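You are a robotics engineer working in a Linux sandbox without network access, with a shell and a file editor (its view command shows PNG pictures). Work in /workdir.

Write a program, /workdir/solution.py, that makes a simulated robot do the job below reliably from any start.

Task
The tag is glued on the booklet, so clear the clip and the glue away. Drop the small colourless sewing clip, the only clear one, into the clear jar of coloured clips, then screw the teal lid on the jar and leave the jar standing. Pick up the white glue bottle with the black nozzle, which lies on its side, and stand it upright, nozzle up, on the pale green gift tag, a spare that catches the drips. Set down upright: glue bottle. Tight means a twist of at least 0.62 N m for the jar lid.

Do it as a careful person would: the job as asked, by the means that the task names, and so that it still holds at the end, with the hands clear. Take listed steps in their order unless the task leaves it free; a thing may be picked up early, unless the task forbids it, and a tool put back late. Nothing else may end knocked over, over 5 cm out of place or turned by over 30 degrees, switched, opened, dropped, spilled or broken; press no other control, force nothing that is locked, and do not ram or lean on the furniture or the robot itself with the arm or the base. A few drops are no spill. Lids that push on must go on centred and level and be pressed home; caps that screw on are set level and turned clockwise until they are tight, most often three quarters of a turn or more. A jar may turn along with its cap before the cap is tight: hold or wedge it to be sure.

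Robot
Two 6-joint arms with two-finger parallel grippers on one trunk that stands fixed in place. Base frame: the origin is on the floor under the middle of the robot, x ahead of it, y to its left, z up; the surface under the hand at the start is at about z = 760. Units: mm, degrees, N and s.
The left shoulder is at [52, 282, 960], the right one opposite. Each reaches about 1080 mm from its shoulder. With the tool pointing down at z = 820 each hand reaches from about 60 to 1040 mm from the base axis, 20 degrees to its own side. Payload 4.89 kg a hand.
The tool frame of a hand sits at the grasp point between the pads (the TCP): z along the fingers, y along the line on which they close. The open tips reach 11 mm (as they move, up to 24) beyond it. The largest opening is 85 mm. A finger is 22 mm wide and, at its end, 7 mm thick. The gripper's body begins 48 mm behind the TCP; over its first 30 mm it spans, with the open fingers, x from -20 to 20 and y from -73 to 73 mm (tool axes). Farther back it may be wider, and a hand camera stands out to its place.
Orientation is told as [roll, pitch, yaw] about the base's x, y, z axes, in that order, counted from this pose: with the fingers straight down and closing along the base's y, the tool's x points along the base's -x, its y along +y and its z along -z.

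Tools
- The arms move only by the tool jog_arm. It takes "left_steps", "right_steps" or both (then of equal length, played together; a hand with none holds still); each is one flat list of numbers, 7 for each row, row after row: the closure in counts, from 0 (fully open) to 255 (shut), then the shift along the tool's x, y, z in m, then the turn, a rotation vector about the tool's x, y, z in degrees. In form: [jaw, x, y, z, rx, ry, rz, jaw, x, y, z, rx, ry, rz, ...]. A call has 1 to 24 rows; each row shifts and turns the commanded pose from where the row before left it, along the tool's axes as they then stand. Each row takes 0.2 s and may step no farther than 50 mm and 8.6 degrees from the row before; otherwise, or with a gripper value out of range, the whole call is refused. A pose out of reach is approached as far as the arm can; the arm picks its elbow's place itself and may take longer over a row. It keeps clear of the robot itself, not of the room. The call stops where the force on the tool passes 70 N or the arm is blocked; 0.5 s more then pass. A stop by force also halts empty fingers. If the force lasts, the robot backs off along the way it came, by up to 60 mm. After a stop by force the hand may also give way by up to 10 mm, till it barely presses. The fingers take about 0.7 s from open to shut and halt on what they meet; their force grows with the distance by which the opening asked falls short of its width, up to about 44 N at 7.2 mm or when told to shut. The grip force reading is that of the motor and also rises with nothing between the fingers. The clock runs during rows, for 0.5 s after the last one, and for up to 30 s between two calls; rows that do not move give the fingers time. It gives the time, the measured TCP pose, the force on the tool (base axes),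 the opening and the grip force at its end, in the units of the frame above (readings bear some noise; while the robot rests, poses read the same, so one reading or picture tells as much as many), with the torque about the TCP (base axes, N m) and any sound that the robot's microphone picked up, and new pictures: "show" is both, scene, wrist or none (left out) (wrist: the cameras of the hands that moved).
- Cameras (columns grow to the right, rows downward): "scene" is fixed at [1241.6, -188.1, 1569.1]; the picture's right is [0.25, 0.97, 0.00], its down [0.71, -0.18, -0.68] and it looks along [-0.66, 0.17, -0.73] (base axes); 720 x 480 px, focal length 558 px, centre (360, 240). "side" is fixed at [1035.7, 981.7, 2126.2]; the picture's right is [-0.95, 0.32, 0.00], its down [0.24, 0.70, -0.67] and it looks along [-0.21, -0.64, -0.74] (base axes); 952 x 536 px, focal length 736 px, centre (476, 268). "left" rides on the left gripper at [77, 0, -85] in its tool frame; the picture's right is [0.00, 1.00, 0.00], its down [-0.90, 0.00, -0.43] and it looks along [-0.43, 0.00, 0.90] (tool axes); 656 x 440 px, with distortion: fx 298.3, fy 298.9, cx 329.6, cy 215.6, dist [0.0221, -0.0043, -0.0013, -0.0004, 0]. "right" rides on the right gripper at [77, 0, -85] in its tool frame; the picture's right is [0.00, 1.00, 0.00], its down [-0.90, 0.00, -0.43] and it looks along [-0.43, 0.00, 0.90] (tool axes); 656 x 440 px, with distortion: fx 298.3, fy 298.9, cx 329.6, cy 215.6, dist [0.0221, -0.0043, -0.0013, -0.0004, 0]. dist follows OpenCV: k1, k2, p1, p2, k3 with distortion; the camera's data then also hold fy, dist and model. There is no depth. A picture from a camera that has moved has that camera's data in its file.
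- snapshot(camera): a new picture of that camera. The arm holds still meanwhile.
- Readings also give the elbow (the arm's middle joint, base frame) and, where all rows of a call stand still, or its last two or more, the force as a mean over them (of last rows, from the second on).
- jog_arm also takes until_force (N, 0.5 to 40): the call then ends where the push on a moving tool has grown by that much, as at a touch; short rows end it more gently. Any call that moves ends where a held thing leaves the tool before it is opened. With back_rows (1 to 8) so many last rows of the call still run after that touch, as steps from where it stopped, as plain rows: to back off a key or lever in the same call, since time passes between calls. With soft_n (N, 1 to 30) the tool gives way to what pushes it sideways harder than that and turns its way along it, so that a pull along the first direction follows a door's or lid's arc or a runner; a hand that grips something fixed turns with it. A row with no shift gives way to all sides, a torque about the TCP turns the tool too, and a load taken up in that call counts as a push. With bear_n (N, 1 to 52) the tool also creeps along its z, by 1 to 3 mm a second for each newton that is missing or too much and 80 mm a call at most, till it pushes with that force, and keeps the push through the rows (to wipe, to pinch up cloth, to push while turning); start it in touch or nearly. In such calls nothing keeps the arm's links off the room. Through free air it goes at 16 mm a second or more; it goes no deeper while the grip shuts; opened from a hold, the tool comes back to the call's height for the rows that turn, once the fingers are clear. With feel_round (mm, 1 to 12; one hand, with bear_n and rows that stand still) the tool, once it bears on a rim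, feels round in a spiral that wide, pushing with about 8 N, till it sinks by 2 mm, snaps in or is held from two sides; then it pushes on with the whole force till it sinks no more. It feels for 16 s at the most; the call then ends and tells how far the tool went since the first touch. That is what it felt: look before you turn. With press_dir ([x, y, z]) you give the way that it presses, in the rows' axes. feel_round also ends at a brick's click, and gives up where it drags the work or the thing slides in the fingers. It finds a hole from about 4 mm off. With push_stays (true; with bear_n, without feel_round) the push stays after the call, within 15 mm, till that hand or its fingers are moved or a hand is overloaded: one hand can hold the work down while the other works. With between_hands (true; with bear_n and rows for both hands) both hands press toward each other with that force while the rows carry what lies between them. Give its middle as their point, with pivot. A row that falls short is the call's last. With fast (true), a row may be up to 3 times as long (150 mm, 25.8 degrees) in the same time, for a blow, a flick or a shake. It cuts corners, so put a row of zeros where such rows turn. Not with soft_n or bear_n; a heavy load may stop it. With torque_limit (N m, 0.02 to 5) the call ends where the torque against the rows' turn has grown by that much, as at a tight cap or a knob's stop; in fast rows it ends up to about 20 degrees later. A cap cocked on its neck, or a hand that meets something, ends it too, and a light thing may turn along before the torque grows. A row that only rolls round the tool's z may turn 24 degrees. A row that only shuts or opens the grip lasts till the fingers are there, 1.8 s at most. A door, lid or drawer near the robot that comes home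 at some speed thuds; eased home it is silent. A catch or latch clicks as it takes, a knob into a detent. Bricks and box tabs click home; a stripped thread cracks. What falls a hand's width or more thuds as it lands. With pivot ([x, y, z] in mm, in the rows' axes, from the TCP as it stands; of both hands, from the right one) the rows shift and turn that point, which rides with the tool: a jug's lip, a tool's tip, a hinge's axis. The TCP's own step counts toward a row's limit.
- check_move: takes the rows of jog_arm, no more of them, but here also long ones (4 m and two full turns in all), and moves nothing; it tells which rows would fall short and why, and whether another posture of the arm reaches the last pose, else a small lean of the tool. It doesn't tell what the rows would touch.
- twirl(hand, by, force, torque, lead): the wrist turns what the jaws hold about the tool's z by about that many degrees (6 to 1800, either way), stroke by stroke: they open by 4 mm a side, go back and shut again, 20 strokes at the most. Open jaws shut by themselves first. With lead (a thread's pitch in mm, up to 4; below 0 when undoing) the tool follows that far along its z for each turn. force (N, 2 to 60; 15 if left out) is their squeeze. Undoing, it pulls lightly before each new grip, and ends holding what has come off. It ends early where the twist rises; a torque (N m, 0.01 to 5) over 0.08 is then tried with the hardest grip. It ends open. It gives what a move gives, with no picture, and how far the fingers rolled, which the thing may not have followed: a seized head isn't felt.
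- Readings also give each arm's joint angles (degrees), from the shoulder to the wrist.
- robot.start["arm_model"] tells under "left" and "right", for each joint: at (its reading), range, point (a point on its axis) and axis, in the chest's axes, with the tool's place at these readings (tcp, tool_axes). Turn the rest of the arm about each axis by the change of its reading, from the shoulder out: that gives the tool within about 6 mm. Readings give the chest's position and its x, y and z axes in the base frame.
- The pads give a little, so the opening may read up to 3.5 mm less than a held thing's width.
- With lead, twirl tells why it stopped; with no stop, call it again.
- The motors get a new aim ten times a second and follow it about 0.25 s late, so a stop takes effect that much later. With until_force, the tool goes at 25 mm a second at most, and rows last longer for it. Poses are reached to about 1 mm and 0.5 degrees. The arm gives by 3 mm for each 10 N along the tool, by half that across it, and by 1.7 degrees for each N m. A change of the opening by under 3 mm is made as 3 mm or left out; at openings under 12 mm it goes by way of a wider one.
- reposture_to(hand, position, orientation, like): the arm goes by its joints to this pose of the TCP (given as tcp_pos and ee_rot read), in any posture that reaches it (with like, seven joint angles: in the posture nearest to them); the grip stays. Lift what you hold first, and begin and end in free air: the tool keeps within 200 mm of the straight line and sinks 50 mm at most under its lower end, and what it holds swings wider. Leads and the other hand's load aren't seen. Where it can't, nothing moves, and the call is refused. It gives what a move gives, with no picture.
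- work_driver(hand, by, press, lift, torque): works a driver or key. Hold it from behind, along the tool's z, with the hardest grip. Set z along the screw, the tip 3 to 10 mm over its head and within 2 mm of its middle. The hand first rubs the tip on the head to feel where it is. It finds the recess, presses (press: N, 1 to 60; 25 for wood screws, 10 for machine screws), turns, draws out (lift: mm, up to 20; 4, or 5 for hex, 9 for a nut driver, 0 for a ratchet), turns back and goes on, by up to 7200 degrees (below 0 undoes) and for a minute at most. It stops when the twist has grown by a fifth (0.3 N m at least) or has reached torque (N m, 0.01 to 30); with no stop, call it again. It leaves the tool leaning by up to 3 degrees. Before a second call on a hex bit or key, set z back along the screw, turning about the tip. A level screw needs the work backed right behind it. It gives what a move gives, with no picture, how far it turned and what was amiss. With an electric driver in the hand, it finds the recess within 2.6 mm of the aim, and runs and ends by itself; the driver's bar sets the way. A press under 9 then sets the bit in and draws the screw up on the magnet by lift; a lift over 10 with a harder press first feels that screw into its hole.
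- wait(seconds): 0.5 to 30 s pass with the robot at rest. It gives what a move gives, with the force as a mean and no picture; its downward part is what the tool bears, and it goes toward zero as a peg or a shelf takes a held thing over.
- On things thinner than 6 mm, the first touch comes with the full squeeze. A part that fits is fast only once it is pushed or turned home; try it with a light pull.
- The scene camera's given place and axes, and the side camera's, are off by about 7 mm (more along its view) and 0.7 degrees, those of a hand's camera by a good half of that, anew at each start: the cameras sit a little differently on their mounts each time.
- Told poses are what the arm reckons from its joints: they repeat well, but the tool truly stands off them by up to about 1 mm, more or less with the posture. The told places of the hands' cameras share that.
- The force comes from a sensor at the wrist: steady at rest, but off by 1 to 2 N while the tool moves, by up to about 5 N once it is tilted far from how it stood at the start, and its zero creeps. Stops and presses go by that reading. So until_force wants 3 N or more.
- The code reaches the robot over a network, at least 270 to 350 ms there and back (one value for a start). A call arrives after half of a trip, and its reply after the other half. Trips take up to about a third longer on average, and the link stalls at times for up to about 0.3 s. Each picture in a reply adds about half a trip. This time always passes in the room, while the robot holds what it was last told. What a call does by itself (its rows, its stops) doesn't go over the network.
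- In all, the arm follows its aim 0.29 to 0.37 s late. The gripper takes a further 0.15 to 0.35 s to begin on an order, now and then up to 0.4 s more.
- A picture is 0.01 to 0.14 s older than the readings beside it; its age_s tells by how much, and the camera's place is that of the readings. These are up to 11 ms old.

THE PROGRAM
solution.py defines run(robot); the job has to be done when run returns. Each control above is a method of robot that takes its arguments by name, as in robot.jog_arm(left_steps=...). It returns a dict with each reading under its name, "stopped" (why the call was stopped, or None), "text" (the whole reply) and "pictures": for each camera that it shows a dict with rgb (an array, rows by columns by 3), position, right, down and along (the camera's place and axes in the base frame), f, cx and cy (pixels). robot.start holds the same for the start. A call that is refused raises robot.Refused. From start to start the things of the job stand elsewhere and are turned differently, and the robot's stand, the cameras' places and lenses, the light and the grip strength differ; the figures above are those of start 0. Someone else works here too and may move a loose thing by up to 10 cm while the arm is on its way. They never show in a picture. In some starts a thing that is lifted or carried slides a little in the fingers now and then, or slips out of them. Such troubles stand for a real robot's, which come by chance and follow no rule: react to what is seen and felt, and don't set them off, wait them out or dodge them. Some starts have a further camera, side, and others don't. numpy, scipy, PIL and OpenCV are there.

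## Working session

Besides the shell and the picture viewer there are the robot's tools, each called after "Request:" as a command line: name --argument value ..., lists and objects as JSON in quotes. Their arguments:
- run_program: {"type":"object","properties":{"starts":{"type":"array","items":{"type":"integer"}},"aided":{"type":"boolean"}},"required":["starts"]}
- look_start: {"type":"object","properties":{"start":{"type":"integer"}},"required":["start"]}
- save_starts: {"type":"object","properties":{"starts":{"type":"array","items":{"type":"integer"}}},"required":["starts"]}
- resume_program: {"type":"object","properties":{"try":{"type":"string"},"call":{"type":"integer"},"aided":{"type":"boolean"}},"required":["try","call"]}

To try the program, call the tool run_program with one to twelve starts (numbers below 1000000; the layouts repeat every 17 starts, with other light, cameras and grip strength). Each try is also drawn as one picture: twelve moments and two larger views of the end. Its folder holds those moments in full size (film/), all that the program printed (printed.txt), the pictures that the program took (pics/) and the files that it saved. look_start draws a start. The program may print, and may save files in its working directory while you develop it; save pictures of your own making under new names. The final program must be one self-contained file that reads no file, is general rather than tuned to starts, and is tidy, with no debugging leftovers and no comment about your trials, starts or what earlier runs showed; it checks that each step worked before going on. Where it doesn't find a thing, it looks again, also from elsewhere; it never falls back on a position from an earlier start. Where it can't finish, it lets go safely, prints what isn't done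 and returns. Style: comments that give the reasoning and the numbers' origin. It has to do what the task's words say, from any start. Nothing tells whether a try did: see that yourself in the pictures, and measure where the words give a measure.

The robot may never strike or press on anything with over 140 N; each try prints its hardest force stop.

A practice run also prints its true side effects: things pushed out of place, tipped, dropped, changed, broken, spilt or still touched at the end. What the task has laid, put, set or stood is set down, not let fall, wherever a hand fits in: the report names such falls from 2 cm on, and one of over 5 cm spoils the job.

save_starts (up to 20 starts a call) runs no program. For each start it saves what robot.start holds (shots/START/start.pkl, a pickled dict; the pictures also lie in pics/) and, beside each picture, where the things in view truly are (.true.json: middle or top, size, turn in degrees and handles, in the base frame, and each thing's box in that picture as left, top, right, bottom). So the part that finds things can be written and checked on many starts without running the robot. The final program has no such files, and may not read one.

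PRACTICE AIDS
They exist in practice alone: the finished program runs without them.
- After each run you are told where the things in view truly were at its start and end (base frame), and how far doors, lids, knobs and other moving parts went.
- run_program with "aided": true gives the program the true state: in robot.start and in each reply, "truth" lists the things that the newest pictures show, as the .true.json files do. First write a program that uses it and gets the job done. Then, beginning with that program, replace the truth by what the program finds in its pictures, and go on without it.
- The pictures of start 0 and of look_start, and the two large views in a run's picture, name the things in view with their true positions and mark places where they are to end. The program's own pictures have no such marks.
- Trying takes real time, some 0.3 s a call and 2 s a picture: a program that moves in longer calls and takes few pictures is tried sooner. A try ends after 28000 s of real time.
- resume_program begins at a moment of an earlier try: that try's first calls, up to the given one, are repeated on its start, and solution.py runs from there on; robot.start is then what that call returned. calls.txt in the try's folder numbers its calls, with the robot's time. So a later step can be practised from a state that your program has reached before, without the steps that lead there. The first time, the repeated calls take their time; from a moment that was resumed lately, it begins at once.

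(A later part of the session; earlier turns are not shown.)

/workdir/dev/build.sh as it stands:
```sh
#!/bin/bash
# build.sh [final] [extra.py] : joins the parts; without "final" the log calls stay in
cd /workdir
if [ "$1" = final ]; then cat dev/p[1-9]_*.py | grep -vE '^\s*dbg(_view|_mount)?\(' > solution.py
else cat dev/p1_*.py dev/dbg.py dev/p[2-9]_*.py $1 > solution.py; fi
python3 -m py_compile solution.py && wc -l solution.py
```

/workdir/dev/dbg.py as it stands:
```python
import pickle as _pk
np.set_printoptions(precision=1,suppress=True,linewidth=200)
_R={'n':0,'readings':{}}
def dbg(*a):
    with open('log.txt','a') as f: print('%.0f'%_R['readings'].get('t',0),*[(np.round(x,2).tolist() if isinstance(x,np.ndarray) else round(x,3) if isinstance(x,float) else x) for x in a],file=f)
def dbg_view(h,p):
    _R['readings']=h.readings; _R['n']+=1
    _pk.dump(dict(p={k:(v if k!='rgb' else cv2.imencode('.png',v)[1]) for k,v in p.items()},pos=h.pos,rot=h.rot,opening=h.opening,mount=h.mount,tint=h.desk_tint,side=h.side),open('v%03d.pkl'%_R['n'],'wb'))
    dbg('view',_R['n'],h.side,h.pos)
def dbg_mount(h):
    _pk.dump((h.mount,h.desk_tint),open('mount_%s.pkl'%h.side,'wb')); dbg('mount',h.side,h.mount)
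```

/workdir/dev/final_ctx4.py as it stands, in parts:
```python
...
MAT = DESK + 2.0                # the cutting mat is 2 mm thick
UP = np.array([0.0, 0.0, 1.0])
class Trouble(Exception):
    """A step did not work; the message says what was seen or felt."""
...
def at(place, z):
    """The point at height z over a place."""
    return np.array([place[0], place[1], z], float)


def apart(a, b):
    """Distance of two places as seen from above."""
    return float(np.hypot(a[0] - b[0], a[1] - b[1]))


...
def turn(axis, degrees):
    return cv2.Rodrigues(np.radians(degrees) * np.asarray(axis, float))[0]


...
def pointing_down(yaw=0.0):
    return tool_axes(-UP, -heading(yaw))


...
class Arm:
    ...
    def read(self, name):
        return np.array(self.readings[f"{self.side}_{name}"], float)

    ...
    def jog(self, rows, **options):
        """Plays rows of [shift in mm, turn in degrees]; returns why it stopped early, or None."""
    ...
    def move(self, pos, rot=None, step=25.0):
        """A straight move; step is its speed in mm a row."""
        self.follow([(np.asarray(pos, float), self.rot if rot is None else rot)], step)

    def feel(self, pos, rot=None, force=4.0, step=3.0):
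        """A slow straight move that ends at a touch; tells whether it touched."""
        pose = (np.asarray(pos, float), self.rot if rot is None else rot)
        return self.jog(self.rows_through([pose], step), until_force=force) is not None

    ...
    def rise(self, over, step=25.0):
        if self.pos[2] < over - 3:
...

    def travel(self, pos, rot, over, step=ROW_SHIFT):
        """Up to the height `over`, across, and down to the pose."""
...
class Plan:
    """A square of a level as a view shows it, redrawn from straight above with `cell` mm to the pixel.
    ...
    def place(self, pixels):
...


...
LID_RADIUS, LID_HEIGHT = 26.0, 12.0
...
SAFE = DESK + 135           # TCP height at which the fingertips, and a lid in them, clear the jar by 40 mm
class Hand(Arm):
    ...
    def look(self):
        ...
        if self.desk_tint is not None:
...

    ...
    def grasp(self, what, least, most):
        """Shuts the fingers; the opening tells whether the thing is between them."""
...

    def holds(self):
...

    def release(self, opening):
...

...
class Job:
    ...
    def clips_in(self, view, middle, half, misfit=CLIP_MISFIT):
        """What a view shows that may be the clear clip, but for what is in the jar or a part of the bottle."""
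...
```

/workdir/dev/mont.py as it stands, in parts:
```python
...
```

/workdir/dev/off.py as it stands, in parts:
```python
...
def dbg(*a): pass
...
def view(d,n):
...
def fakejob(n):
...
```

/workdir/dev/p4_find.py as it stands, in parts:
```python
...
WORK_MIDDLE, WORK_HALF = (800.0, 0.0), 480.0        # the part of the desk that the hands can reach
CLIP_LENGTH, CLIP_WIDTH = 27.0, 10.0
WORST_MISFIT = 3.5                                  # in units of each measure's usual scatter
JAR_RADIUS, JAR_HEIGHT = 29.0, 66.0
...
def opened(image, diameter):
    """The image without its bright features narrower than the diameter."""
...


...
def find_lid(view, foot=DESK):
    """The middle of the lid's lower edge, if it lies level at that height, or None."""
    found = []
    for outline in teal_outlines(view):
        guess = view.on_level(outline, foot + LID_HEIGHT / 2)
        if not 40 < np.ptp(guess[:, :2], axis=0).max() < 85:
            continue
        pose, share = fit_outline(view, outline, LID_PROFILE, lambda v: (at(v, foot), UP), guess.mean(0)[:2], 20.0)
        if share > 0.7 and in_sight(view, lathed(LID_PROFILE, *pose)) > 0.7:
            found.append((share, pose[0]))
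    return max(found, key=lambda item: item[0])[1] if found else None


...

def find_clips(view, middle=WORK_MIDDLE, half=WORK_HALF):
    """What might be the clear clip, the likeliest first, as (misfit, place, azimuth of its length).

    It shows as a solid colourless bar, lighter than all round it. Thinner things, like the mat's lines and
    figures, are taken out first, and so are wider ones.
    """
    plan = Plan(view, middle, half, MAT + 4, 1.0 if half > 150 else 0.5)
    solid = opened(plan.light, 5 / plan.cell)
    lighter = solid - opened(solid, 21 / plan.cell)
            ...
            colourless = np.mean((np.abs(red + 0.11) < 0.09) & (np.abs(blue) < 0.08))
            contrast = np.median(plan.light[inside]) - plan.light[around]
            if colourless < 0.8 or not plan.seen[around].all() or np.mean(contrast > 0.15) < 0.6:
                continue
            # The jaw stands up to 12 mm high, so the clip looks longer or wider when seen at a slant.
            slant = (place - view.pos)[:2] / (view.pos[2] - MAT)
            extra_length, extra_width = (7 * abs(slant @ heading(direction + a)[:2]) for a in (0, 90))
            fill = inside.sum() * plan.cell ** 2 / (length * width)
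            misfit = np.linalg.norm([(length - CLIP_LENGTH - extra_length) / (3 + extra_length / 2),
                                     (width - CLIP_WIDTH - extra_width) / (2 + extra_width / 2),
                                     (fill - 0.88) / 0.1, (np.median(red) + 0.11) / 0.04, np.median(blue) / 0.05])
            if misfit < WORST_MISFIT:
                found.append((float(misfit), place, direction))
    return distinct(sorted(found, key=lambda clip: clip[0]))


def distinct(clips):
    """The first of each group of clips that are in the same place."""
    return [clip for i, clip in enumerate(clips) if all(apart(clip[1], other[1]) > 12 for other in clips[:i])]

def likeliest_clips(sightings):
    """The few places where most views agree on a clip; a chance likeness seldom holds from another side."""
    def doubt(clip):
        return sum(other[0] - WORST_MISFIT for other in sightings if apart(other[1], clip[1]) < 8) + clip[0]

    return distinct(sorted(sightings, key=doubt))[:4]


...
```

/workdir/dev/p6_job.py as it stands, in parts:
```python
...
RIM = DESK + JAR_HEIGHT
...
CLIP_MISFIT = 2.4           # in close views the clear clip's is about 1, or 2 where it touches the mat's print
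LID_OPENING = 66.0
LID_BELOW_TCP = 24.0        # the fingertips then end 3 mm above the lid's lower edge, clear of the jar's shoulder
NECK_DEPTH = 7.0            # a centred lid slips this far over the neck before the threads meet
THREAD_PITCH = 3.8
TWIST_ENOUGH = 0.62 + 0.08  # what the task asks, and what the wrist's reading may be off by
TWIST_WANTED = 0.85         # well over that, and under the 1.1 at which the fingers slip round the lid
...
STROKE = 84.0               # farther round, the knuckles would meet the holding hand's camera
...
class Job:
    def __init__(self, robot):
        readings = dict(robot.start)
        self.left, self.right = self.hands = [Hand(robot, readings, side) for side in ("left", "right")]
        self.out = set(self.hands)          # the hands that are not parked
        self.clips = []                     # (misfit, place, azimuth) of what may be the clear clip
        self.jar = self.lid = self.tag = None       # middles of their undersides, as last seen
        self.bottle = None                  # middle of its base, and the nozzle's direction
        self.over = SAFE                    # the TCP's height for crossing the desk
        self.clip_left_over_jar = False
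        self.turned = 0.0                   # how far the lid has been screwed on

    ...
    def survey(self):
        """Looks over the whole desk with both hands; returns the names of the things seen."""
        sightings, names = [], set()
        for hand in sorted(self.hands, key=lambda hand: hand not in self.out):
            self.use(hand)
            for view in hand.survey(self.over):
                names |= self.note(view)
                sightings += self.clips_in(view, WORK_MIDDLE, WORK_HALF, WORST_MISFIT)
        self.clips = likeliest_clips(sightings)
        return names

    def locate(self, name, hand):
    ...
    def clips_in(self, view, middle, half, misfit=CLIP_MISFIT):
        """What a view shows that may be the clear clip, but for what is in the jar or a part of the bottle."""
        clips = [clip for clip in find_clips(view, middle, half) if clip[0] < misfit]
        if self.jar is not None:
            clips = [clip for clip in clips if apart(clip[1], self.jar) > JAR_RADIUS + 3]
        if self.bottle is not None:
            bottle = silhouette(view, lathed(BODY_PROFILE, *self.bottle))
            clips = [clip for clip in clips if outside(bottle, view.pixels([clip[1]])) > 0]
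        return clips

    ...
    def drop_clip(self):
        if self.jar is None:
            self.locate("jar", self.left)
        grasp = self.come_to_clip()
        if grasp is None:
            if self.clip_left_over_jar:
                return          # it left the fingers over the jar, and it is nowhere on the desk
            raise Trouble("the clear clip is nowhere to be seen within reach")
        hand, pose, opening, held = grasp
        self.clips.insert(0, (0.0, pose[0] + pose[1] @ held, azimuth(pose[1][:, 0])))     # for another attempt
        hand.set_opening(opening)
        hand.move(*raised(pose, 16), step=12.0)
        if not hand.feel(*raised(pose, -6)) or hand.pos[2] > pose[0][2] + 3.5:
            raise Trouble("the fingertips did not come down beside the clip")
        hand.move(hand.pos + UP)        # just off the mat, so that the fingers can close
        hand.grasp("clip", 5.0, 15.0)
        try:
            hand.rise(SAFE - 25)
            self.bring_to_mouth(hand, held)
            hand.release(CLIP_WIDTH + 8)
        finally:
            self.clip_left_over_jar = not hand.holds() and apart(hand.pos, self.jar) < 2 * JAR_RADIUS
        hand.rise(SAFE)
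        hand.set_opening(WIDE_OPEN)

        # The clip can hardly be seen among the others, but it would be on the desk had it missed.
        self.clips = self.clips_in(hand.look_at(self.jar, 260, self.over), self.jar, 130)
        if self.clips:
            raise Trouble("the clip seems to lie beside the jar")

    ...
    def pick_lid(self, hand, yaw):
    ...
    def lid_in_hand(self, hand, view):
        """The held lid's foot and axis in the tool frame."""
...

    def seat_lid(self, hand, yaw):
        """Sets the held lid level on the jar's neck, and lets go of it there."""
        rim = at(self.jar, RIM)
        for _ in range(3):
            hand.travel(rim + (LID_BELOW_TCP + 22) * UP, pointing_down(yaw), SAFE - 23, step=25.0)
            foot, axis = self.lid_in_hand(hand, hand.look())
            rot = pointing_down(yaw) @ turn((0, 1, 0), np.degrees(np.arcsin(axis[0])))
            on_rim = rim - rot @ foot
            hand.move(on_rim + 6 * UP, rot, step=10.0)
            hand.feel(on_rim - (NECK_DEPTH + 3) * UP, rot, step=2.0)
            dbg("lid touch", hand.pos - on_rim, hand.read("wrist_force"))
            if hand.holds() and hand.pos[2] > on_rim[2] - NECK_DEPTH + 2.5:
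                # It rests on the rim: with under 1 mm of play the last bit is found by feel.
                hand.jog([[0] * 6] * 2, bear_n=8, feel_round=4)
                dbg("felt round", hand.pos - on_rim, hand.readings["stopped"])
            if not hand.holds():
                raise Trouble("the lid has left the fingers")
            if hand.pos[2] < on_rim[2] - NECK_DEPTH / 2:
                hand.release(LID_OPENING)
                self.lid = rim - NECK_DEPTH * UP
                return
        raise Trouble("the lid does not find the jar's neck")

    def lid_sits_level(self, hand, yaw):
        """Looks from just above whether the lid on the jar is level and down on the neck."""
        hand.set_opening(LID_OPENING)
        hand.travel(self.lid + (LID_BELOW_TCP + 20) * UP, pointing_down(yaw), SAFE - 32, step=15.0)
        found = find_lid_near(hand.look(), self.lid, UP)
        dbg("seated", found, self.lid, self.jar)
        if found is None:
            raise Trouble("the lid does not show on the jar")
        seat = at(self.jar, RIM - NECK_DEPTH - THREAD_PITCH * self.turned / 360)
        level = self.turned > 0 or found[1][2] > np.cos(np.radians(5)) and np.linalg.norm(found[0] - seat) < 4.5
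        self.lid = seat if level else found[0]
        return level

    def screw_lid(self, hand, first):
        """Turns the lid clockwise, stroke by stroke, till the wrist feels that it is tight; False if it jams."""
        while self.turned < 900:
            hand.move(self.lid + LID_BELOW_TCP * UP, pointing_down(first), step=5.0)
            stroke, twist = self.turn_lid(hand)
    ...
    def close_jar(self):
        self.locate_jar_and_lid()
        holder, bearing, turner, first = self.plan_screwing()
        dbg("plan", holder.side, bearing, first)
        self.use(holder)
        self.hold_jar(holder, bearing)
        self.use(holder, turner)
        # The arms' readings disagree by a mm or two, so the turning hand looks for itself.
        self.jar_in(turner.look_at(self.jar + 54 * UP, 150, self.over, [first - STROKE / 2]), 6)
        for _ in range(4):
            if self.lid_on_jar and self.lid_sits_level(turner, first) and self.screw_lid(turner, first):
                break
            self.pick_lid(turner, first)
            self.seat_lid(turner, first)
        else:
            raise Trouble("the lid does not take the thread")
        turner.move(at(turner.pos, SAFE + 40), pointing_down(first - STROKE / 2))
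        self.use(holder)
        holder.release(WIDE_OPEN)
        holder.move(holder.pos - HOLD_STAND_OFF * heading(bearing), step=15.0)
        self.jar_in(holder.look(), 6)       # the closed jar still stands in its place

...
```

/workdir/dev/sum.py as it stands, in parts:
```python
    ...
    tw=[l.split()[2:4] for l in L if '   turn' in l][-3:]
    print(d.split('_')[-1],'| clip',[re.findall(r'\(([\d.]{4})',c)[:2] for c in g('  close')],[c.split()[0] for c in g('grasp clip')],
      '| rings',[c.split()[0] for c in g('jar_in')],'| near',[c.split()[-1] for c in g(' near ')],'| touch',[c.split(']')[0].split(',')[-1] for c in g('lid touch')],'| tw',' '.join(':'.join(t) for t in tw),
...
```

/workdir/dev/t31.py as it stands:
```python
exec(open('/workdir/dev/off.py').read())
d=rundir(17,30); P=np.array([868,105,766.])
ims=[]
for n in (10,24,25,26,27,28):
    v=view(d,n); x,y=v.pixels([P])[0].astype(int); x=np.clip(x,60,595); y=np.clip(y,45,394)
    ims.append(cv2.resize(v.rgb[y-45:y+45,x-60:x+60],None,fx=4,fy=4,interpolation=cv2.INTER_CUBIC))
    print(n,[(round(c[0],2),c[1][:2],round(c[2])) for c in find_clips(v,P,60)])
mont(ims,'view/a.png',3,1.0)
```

View /workdir/view/a.png

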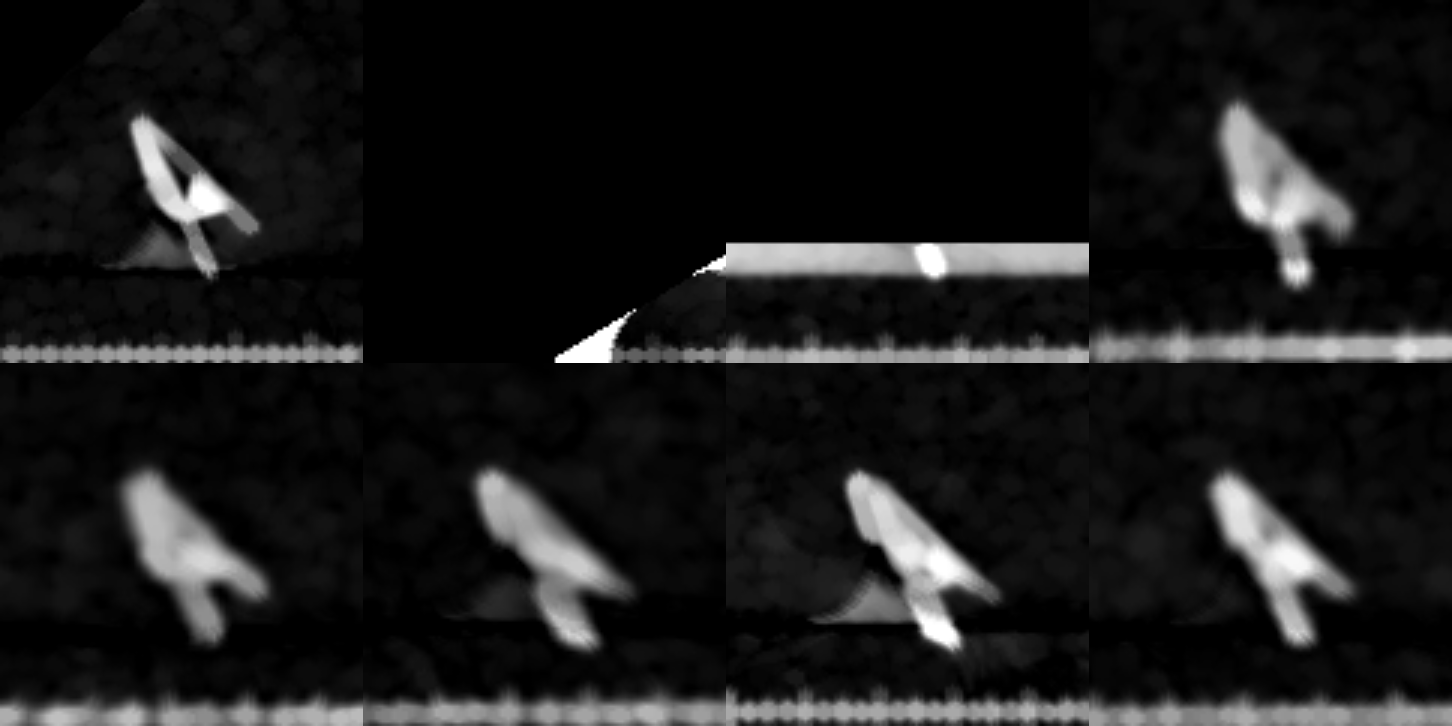

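```bash
cd /workdir; python3 - <<'E'
s=open('dev/p4_find.py').read()
old=s[s.index("            misfit = np.linalg.norm([(length - CLIP_LENGTH - extra_length)"):s.index("            if misfit < WORST_MISFIT:")]
new='''            misfit = min(np.linalg.norm([(length - own_length - extra_length) / (3 + extra_length / 2),
                                         (width - own_width - extra_width) / (2 + extra_width / 2), (fill - own_fill) / 0.1,
                                         (np.median(red) + 0.11) / 0.04, np.median(blue) / 0.05, rarity])
                         for own_length, own_width, own_fill, rarity in CLIP_SHAPES)
'''
s=s.replace(old,new)
s=s.replace('''WORST_MISFIT = 3.5 ''','''# Length, width, the share of that box that it fills, and a handicap: flat, or as a wedge if it has fallen on its side.
CLIP_SHAPES = [(CLIP_LENGTH, CLIP_WIDTH, 0.88, 0.0), (28.0, 12.0, 0.6, 1.4)]
WORST_MISFIT = 3.5 ''')
open('dev/p4_find.py','w').write(s)
E
cat > dev/t33.py <<'E'
exec(open('/workdir/dev/off.py').read())
from multiprocessing import Pool
ALL=list(CLIP_SHAPES)
def one(d):
    global CLIP_SHAPES
    s=int(d.split('start')[1]); J,T=fakejob(s); out=[]
    L=open(d+'/log.txt').read().split('\n'); k=[i for i,l in enumerate(L) if ' plan ' in l][0]
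    N=len([l for l in L[:k] if ' view ' in l])
    for n in range(1,N+1):
        v=view(d,n); res=[]
        for shapes in (ALL[:1],ALL):
            CLIP_SHAPES=shapes
            res.append(J.clips_in(v,WORK_MIDDLE,WORK_HALF,2.4) if v.hand_pos[2]>945 else J.clips_in(v,v.hand_pos,130))
        out+=[(n,'far' if v.hand_pos[2]>945 else 'close',round(m,1),np.round(p[:2]-J.jar[:2]).astype(int).tolist(),round(apart(p,v.hand_pos))) for m,p,a in res[1] if all(apart(p,q[1])>8 for q in res[0])]
    return d,N,out
ds=sum((sorted(glob.glob(f'runs/{int(r):03d}_start*')) for r in sys.argv[1:]),[])
with Pool(8) as P:
    for r in P.map(one,ds): print(*r)
E
time python3 dev/t33.py 15 16 17
```

```text
runs/015_start0 14 [(2, 'far', 2.1, [146, -53], 195), (2, 'far', 2.3, [302, 43], 238), (3, 'far', 1.8, [146, -52], 180), (6, 'far', 1.8, [373, -111], 304), (6, 'far', 2.0, [207, -130], 141), (7, 'far', 1.8, [188, -280], 139), (7, 'far', 1.9, [166, 102], 292), (7, 'far', 2.1, [374, -111], 292), (8, 'far', 2.3, [208, -128], 181), (9, 'close', 2.3, [178, 211], 109)]
runs/015_start1 14 [(4, 'far', 2.3, [147, -53], 143), (5, 'far', 2.3, [204, -130], 350), (7, 'far', 2.2, [208, -129], 128), (7, 'far', 2.4, [375, -111], 293), (14, 'far', 2.2, [146, -55], 161)]
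runs/015_start2 13 [(2, 'far', 2.3, [191, 62], 131), (2, 'far', 2.4, [203, -123], 282), (3, 'far', 1.9, [146, -52], 181), (3, 'far', 2.1, [201, 183], 128), (4, 'far', 2.2, [307, 43], 277), (6, 'far', 2.0, [373, -109], 304), (7, 'far', 1.6, [186, -281], 139), (7, 'far', 1.8, [149, -228], 75), (7, 'far', 1.9, [208, -130], 127), (7, 'far', 2.1, [375, -110], 293)]
runs/016_start20 14 [(1, 'far', 1.7, [113, 88], 245), (2, 'far', 2.1, [206, -124], 239), (3, 'far', 2.0, [310, 47], 221), (3, 'far', 2.1, [201, 186], 160), (6, 'far', 1.8, [193, -282], 121), (6, 'far', 2.3, [186, -216], 109), (7, 'far', 2.2, [372, -112], 306), (8, 'far', 2.1, [150, -225], 147), (9, 'close', 2.1, [202, 186], 138), (10, 'close', 2.1, [202, 186], 134)]
runs/016_start21 13 [(2, 'far', 2.1, [206, -123], 283), (2, 'far', 2.1, [192, 62], 131), (3, 'far', 1.8, [146, -48], 177), (3, 'far', 2.2, [200, 184], 127), (4, 'far', 1.9, [145, -49], 140), (4, 'far', 2.0, [305, 42], 275), (5, 'far', 2.2, [204, -130], 349), (6, 'far', 1.9, [206, -130], 140), (7, 'far', 1.9, [207, -130], 127), (7, 'far', 2.0, [373, -110], 291), (8, 'far', 2.0, [206, -126], 179), (9, 'close', 2.3, [204, 182], 106), (13, 'far', 1.6, [373, -107], 379), (13, 'far', 1.9, [398, 64], 395), (13, 'far', 2.0, [205, -127], 232)]
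runs/016_start22 13 [(3, 'far', 1.9, [310, 45], 172), (3, 'far', 2.0, [148, -47], 118), (7, 'far', 1.8, [181, -277], 62), (7, 'far', 2.2, [375, -110], 264), (7, 'far', 2.4, [208, -131], 120), (8, 'far', 2.1, [206, -128], 126)]
runs/016_start23 13 [(1, 'far', 1.9, [95, 123], 245), (6, 'far', 2.3, [373, -109], 294), (8, 'far', 2.4, [205, -125], 194), (13, 'far', 2.1, [144, -52], 145), (13, 'far', 2.3, [121, 185], 219)]
runs/016_start24 13 [(2, 'far', 2.1, [192, 61], 131), (3, 'far', 1.8, [148, -51], 181), (3, 'far', 2.1, [201, 184], 128), (5, 'far', 2.2, [158, -116], 310), (7, 'far', 1.9, [373, -111], 290), (8, 'far', 2.4, [205, -126], 179)]
runs/016_start25 13 [(2, 'far', 1.9, [207, -123], 265), (2, 'far', 2.2, [202, 186], 91), (2, 'far', 2.4, [207, 245], 138), (3, 'far', 2.0, [200, 185], 89), (3, 'far', 2.1, [211, -123], 253), (4, 'far', 2.2, [306, 43], 227), (6, 'far', 1.8, [206, -130], 97), (6, 'far', 2.0, [372, -109], 256), (7, 'far', 1.9, [208, -130], 84), (7, 'far', 2.3, [374, -110], 244), (7, 'far', 2.4, [387, -268], 262), (8, 'far', 2.1, [373, -107], 293), (8, 'far', 2.1, [207, -125], 132)]
runs/016_start26 14 [(2, 'far', 2.2, [208, -124], 285), (3, 'far', 1.8, [147, -52], 181), (3, 'far', 2.4, [201, 184], 128), (4, 'far', 2.3, [307, 43], 278), (5, 'far', 2.0, [204, -130], 349), (6, 'far', 1.8, [372, -110], 303), (6, 'far', 2.1, [203, -129], 137), (7, 'far', 1.9, [156, 110], 297), (7, 'far', 2.2, [374, -111], 292), (7, 'far', 2.4, [187, -279], 138), (8, 'far', 2.4, [248, -158], 229), (14, 'far', 2.2, [206, -128], 237)]
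runs/016_start27 13 [(2, 'far', 1.8, [146, -53], 149), (2, 'far', 2.3, [206, -122], 238), (3, 'far', 1.9, [146, -52], 134), (5, 'far', 1.9, [146, -229], 281), (6, 'far', 1.7, [113, 33], 274), (7, 'far', 1.8, [111, 31], 263), (7, 'far', 2.0, [372, -111], 306), (8, 'far', 2.4, [205, -127], 175)]
runs/017_start28 16 [(2, 'far', 2.3, [205, -124], 284), (3, 'far', 1.8, [147, -50], 180), (3, 'far', 2.2, [200, 184], 128), (4, 'far', 2.2, [307, 43], 277), (5, 'far', 2.2, [204, -130], 350), (6, 'far', 1.9, [373, -110], 303), (6, 'far', 2.4, [205, -128], 139), (7, 'far', 1.8, [373, -110], 291), (7, 'far', 2.4, [187, -279], 139), (8, 'far', 2.1, [207, -127], 181), (9, 'close', 2.3, [178, 203], 72), (10, 'close', 2.4, [178, 203], 71), (11, 'far', 2.4, [205, -124], 308)]
runs/017_start29 16 [(2, 'far', 2.3, [147, -52], 194), (3, 'far', 2.1, [201, 185], 128), (3, 'far', 2.2, [147, -49], 179), (5, 'far', 2.3, [203, -130], 348), (6, 'far', 2.1, [372, -110], 303), (6, 'far', 2.2, [206, -130], 138), (7, 'far', 2.0, [373, -111], 291), (7, 'far', 2.1, [208, -131], 128), (16, 'far', 2.0, [371, -108], 385)]
runs/017_start30 36 [(5, 'far', 1.9, [147, -228], 326), (5, 'far', 2.1, [203, -129], 395), (6, 'far', 2.1, [201, -130], 182), (7, 'far', 1.9, [190, -278], 179), (8, 'far', 2.4, [202, -127], 226), (12, 'far', 2.3, [207, -126], 211), (13, 'close', 2.3, [206, -127], 5), (14, 'far', 2.3, [248, -158], 96), (14, 'far', 2.3, [209, -127], 68), (14, 'far', 2.3, [183, -295], 135), (15, 'close', 2.3, [104, -265], 127), (16, 'far', 1.9, [370, -110], 310), (16, 'far', 2.2, [205, -130], 144), (16, 'far', 2.3, [196, -289], 188), (17, 'close', 1.9, [147, -230], 7), (18, 'far', 2.0, [190, -282], 87), (18, 'far', 2.1, [203, -131], 138), (19, 'far', 2.3, [197, -287], 382), (20, 'far', 2.2, [204, -130], 185),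 (21, 'far', 2.3, [203, -131], 170), (22, 'far', 2.3, [206, -126], 228), (23, 'far', 2.1, [69, 78], 265), (24, 'far', 1.8, [71, 75], 70), (26, 'far', 1.8, [69, 76], 100), (27, 'close', 1.6, [69, 77], 4), (28, 'far', 2.3, [206, -127], 247), (30, 'far', 1.9, [206, -130], 141), (32, 'far', 1.8, [183, -293], 132), (32, 'far', 2.3, [248, -158], 93), (32, 'far', 2.3, [207, -128], 63), (33, 'close', 1.9, [210, -128], 35), (33, 'close', 2.0, [284, -87], 103), (33, 'close', 2.4, [272, -113], 77), (34, 'far', 2.1, [208, -128], 74), (35, 'far', 2.0, [373, -108], 386), (35, 'far', 2.1, [205, -124], 234), (35, 'far', 2.4, [67, 72], 105), (36, 'far', 1.7, [68, 77], 110), (36, 'far', 1.9, [151, -224], 369)]
runs/017_start31 20 [(3, 'far', 1.8, [147, -51], 180), (3, 'far', 2.0, [201, 184], 128), (4, 'far', 1.7, [144, -49], 139), (5, 'far', 2.4, [204, -128], 349), (6, 'far', 2.1, [206, -129], 140), (7, 'far', 2.2, [208, -130], 128), (7, 'far', 2.2, [372, -110], 291), (11, 'far', 2.3, [270, -103], 330), (13, 'far', 2.0, [373, -109], 211), (13, 'far', 2.2, [208, -127], 47), (14, 'close', 2.3, [201, 183], 116)]
runs/017_start32 15 [(1, 'far', 1.6, [120, 142], 302), (3, 'far', 2.2, [192, 63], 162), (5, 'far', 2.4, [203, -129], 396), (6, 'far', 2.0, [204, -127], 185), (6, 'far', 2.1, [197, -231], 173), (7, 'far', 2.1, [208, -129], 175), (8, 'far', 2.3, [206, -125], 228), (15, 'far', 2.0, [373, -107], 380)]
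runs/017_start33 18 [(2, 'far', 2.3, [207, -125], 284), (3, 'far', 2.4, [207, -124], 271), (6, 'far', 2.0, [372, -109], 303), (7, 'far', 2.0, [206, -130], 126), (7, 'far', 2.1, [373, -111], 291), (8, 'far', 2.1, [207, -127], 180), (9, 'close', 2.0, [145, -50], 65), (10, 'close', 1.9, [146, -50], 64)]
real	0m53.887s
user	1m35.260s
sys	0m5.779s
```

```bash
cd /workdir; python3 - <<'E'
s=open('dev/p4_find.py').read()
old=s[s.index("            misfit = min(np.linalg.norm([(length - own_length"):s.index("            if misfit < WORST_MISFIT:")]
new='''            misfit = np.linalg.norm([(length - CLIP_LENGTH - extra_length) / (3 + extra_length / 2),
                                     (width - shape[0] - extra_width) / (2 + extra_width / 2),
                                     (fill - shape[1]) / 0.1, (np.median(red) + 0.11) / 0.04, np.median(blue) / 0.05])
'''
s=s.replace(old,new)
s=s.replace('''# Length, width, the share of that box that it fills, and a handicap: flat, or as a wedge if it has fallen on its side.
CLIP_SHAPES = [(CLIP_LENGTH, CLIP_WIDTH, 0.88, 0.0), (28.0, 12.0, 0.6, 1.4)]
''','''CLIP_FLAT = CLIP_WIDTH, 0.88                        # its width from above, and the share of that box that it fills
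CLIP_ON_SIDE = 12.0, 0.6                            # a wedge
''')
old=s[s.index("def find_clips("):s.index("    found = []\n    for level in (0.15")]
new='''def light_spots(plan):
    """How much lighter than all round them things of the clip's width are. Thinner things, like the mat's lines and
    figures, are taken out first."""
    solid = opened(plan.light, 5 / plan.cell)
    return solid - opened(solid, 21 / plan.cell)


def is_new(place, earlier_views):
    """Whether most of these views had no light spot within 10 mm of a place."""
    plans = [Plan(view, place, 35, MAT + 4) for view in earlier_views]
    spots = [light_spots(plan)[25:46, 25:46].max() for plan in plans if plan.seen[20:51, 20:51].all()]
    return not spots or np.median(spots) < 0.3


def find_clips(view, middle, half, shape):
    """What might be the clear clip, the likeliest first, as (misfit, place, azimuth of its length).

    It shows as a solid colourless bar, lighter than all round it.
    """
    plan = Plan(view, middle, half, MAT + 4, 1.0 if half > 150 else 0.5)
    lighter = light_spots(plan)
'''
s=s.replace(old,new)
s=s.replace('''    return distinct(sorted(found, key=lambda clip: clip[0]))


def distinct(clips):
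    """The first of each group of clips that are in the same place."""
    return''','''    return distinct(found)


def distinct(clips, doubt=lambda clip: clip[0]):
    """The least doubtful of each group of clips that are in the same place, in that order."""
    clips = sorted(clips, key=doubt)
    return''')
s=s.replace("    return distinct(sorted(sightings, key=doubt))[:4]","    return distinct(sightings, doubt)[:4]")
open('dev/p4_find.py','w').write(s)

s=open('dev/p6_job.py').read()
s=s.replace('''        clips = [clip for clip in find_clips(view, middle, half) if clip[0] < misfit]
''','''        clips = find_clips(view, middle, half, CLIP_FLAT)
        if self.clip_taken:
            # If it has fallen it may lie on its side. Much else on the desk has that shape, but was there before.
            wedges = find_clips(view, middle, half, CLIP_ON_SIDE)
            clips = distinct(clips + [clip for clip in wedges if clip[0] < misfit and is_new(clip[1], self.first_views)])
        clips = [clip for clip in clips if clip[0] < misfit]
''')
s=s.replace('''        self.clip_left_over_jar = False
        self.turned''','''        self.first_views = []               # of the desk before the clip was taken
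        self.clip_taken = self.clip_left_over_jar = False
        self.turned''')
s=s.replace('''                sightings += self.clips_in(view, WORK_MIDDLE, WORK_HALF, WORST_MISFIT)
''','''                sightings += self.clips_in(view, WORK_MIDDLE, WORK_HALF, WORST_MISFIT)
                if not self.clip_taken:
                    self.first_views.append(view)
''')
open('dev/p6_job.py','w').write(s)
E
cat > dev/t34.py <<'E'
exec(open('/workdir/dev/off.py').read())
from multiprocessing import Pool
def one(d):
    s=int(d.split('start')[1]); J,T=fakejob(s); out=[]
    L=open(d+'/log.txt').read().split('\n'); k=[i for i,l in enumerate(L) if ' plan ' in l][0]
    N=len([l for l in L[:k] if ' view ' in l]); J.first_views=[view(d,n) for n in range(1,9)]
    for n in range(1,N+1):
        v=view(d,n); res=[]
        for J.clip_taken in (False,True):
            res.append(J.clips_in(v,WORK_MIDDLE,WORK_HALF,3.5) if v.hand_pos[2]>945 else J.clips_in(v,v.hand_pos,130))
        out+=[(n,'far' if v.hand_pos[2]>945 else 'close',round(m,1),np.round(p[:2]-J.jar[:2]).astype(int).tolist()) for m,p,a in res[1] if all(apart(p,q[1])>8 for q in res[0])]
    g=[np.array(eval(l[l.index('['):])) for l in L if 'grasp clip' in l]
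    rng=np.random.default_rng(0); P=[at(J.jar+np.array([rng.uniform(-60,200),rng.uniform(-60,220),0]),766) for _ in range(100)]
    return d,N,out,[bool(is_new(p,J.first_views)) for p in g],np.mean([is_new(p,J.first_views) for p in P])
ds=sum((sorted(glob.glob(f'runs/{int(r):03d}_start*')) for r in sys.argv[1:]),[])
with Pool(8) as P:
    for r in P.map(one,ds): print(*r)
E
time python3 dev/t34.py 15 16 17
```

```text
runs/015_start0 14 [(6, 'far', 1.9, [162, -90])] [False] 0.76
runs/015_start1 14 [(3, 'far', 3.0, [299, 176]), (5, 'far', 3.2, [143, -146])] [False] 0.75
runs/015_start2 13 [(2, 'far', 1.8, [191, 62]), (3, 'far', 3.0, [298, 176])] [False] 0.75
runs/016_start20 14 [(5, 'far', 3.4, [93, 34]), (6, 'far', 1.8, [186, -216])] [False] 0.8
runs/016_start21 13 [(3, 'far', 3.2, [299, 175]), (5, 'far', 2.3, [219, -155]), (7, 'far', 2.8, [142, 92])] [False] 0.74
runs/016_start22 13 [(6, 'far', 2.6, [148, -249])] [False] 0.79
runs/016_start23 13 [] [False] 0.76
runs/016_start24 13 [(3, 'far', 3.4, [300, 176])] [False] 0.76
runs/016_start25 13 [(3, 'far', 3.1, [299, 177])] [False] 0.72
runs/016_start26 14 [(3, 'far', 1.9, [306, 171])] [False] 0.76
runs/016_start27 13 [] [False] 0.81
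runs/017_start28 16 [(3, 'far', 3.2, [300, 176]), (5, 'far', 2.3, [218, -158])] [False, True] 0.73
runs/017_start29 16 [(3, 'far', 3.3, [299, 176])] [False, False, True] 0.72
runs/017_start30 36 [(11, 'close', 2.4, [282, 48]), (12, 'far', 2.1, [209, 246]), (14, 'far', 2.6, [374, -109]), (14, 'far', 2.8, [202, -231]), (15, 'close', 1.8, [104, -265]), (25, 'far', 2.8, [299, 176]), (26, 'far', 2.3, [306, 168]), (27, 'close', 0.9, [69, 77]), (32, 'far', 2.6, [373, -109]), (32, 'far', 3.5, [203, -229]), (34, 'far', 2.2, [374, -109]), (35, 'far', 1.5, [373, -108]), (35, 'far', 3.0, [-278, -2])] [False] 0.75
runs/017_start31 20 [(3, 'far', 3.4, [298, 174]), (5, 'far', 2.6, [220, -155])] [False, True] 0.73
runs/017_start32 15 [(1, 'far', 2.9, [95, 187]), (6, 'far', 1.7, [197, -231]), (6, 'far', 2.9, [196, 129])] [False, True] 0.73
runs/017_start33 18 [(3, 'far', 3.1, [299, 176]), (14, 'close', 2.2, [189, 60]), (18, 'far', 2.4, [95, 184])] [False, False, True] 0.76
real	1m37.868s
user	2m55.370s
sys	0m9.794s
```

```bash
cd /workdir; sed -i 's/find_clips(v,P,60)/find_clips(v,P,60,CLIP_ON_SIDE)+find_clips(v,WORK_MIDDLE,WORK_HALF,CLIP_ON_SIDE) if apart(c[1],P)<10/' dev/t31.py; python3 dev/t31.py
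python3 - <<'E'
s=open('dev/p6_job.py').read()
s=s.replace('''            wedges = find_clips(view, middle, half, CLIP_ON_SIDE)
            clips = distinct(clips + [clip for clip in wedges if clip[0] < misfit and is_new(clip[1], self.first_views)])
''','''            clips = distinct(clips + [clip for clip in find_clips(view, middle, half, CLIP_ON_SIDE)
                                      if clip[0] < WEDGE_MISFIT and is_new(clip[1], self.first_views)])
''')
s=s.replace('''LID_OPENING = 66.0
''','''WEDGE_MISFIT = 1.6          # stricter, since a wedge is the commoner shape
LID_OPENING = 66.0
''')
s=s.replace('''        hand.grasp("clip", 5.0, 15.0)
''','''        hand.grasp("clip", 5.0, 15.0)
        self.clip_taken = True
''')
old=s[s.index("    def seat_lid("):s.index("    def lid_sits_level(")]
new='''    def seat_lid(self, hand, yaw):
        """Sets the held lid on the jar's neck, and lets go of it there."""
        rim = at(self.jar, RIM)
        for aside in (0.0, 1.5, -1.5, 0.0):         # hooking it on makes up for some 1.5 mm to either side
            hand.travel(rim + (LID_BELOW_TCP + 22) * UP, pointing_down(yaw), SAFE - 23, step=25.0)
            foot, axis = self.lid_in_hand(hand, hand.look())
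            level = pointing_down(yaw) @ turn((0, 1, 0), np.degrees(np.arcsin(axis[0])))
            seated = self.hook_lid(hand, rim + aside * level[:, 1], level, foot)
            # A lid that resists being lifted is caught on the neck, and would pull the jar up with it.
            if seated or hand.feel(hand.pos + 12 * UP, force=12.0):
                hand.release(LID_OPENING)
                self.lid = rim - NECK_DEPTH * UP
                return
        raise Trouble("the lid does not find the jar's neck")

    def hook_lid(self, hand, rim, level, foot):
        """Works the lid over the neck; tells whether it went down.

        It has under 1 mm of play and drops only at certain turns, 30 degrees apart. So it is tipped, its low side is
        drawn against the neck, which centres it, and it is turned backwards under a light push till it drops.
        """
        def press(rows):
            if hand.jog(rows + [[0] * 6], bear_n=12, pivot=[float(v) for v in foot]) or not hand.holds():
                raise Trouble("the hand was stopped while it set the lid on")
            dbg("   press", hand.pos + hand.rot @ foot - rim, hand.read("wrist_force"), hand.read("wrist_torque") - idle)
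            return top - (hand.pos + hand.rot @ foot)[2], abs(hand.read("wrist_torque")[2] - idle)

        tipped = level @ turn((0, 1, 0), -HOOK_TIP)         # low on the camera's side, so the wrist leans off the holder
        on_rim = rim + 3 * level[:, 0] - tipped @ foot
        hand.move(on_rim + 9 * UP, tipped, step=10.0)
        idle = hand.read("wrist_torque")[2]
        hand.feel(on_rim - 8 * UP, tipped, step=2.0)
        top = max((hand.pos + hand.rot @ foot)[2], RIM - 2)
        dbg("lid touch", hand.pos - on_rim, hand.read("wrist_force"))
        # 2 mm past the middle, which draws it against the neck with about 5 N; then back to a third of the tip.
        sunk, twist = press([[-1, 0, 0, 0, 0, 0]] * 5 + [[0] * 6] * 2 + [[0, 0, 0, 0, HOOK_TIP * 2 / 9, 0]] * 3)
        for _ in range(SEARCH_STEPS):
            if sunk > NECK_DEPTH / 2 or twist > 0.25:
                break
            sunk, twist = press([[0, 0, 0, 0, 0, -SEARCH_TURN]])
        unwedge = SEARCH_TURN if twist > 0.25 else 0.0
        sunk, _ = press([[0.4, 0, 0, 0, HOOK_TIP / 9, unwedge / 3]] * 3 + [[0] * 6] * 2)
        return sunk > NECK_DEPTH - 2

'''
s=s.replace(old,new)
s=s.replace('''THREAD_PITCH = 3.8
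''','''HOOK_TIP = 9.0              # the tipped lid's low side then reaches half way down the neck
SEARCH_STEPS, SEARCH_TURN = 14, 2.5     # it drops within some 3 degrees of the right turn
THREAD_PITCH = 3.8
''')
s=s.replace('''            self.pick_lid(turner, first)
            self.seat_lid(turner, first)
''','''            self.pick_lid(turner, first - STROKE / 2)
            self.seat_lid(turner, first - STROKE / 2)
''')
open('dev/p6_job.py','w').write(s)
E
grep -n "def pick_lid" -A12 dev/p6_job.py
```

```text
10 []
24 [(1.29, array([868.86, 104.99]), 46), (1.22, array([870.5, 104.5]), 47)]
25 [(1.08, array([869.86, 104.36]), 46), (1.14, array([869.75, 104.75]), 45)]
26 [(1.29, array([869.1 , 106.16]), 32), (1.32, array([869.07, 106.22]), 33)]
27 [(0.9, array([869.44, 106.46]), 31), (0.89, array([869.74, 106.56]), 31)]
28 [(1.38, array([869.34, 106.16]), 31), (1.52, array([869.75, 104.25]), 45)]
333:    def pick_lid(self, hand, yaw):
334-        if not self.lid_on_jar:
335-            self.come_to_lid(hand, yaw)
336-        grip = self.lid + LID_BELOW_TCP * UP
337-        hand.set_opening(LID_OPENING)
338-        hand.move(grip + 16 * UP, step=12.0)
339-        if hand.feel(grip) and hand.pos[2] > grip[2] + 3:
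340-            raise Trouble("the fingertips did not come down beside the lid")
341-        hand.grasp("lid", 2 * LID_RADIUS - 4, 2 * LID_RADIUS + 2)
342-        hand.rise(SAFE - 20)
343-
344-    def lid_in_hand(self, hand, view):
345-        """The held lid's foot and axis in the tool frame."""
```

```bash
cd /workdir; python3 - <<'E'
s=open('dev/p6_job.py').read()
s=s.replace('''        hand.grasp("lid", 2 * LID_RADIUS - 4, 2 * LID_RADIUS + 2)
        hand.rise(SAFE - 20)
''','''        hand.grasp("lid", 2 * LID_RADIUS - 4, 2 * LID_RADIUS + 2)
        if self.lid_on_jar and self.lid_is_caught(hand):
            raise Trouble("the lid is stuck on the jar")
        hand.rise(SAFE - 20)

    def lid_is_caught(self, hand):
        """Lifts the lid off the neck, but not where it would pull the jar up with it."""
        caught = hand.feel(hand.pos + 12 * UP, force=12.0)
        dbg("caught", caught, hand.pos, hand.read("wrist_force"))
        return caught
''')
s=s.replace('''            seated = self.hook_lid(hand, rim + aside * level[:, 1], level, foot)
            # A lid that resists being lifted is caught on the neck, and would pull the jar up with it.
            if seated or hand.feel(hand.pos + 12 * UP, force=12.0):
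''','''            if self.hook_lid(hand, rim + aside * level[:, 1], level, foot) or self.lid_is_caught(hand):
''')
open('dev/p6_job.py','w').write(s)
E
cat dev/inj.py > dev/x.py; cat >> dev/x.py <<'E'
INJECT=[('lid',2,11)]
_hook0=Job.hook_lid; _H=[0]
def _hook(self,hand,rim,level,foot):
    _H[0]+=1
    return _hook0(self,hand,rim+(4*level[:,1] if _H[0]==1 else 0),level,foot)
Job.hook_lid=_hook
E
dev/build.sh dev/x.py
```

```text
1612 solution.py
```

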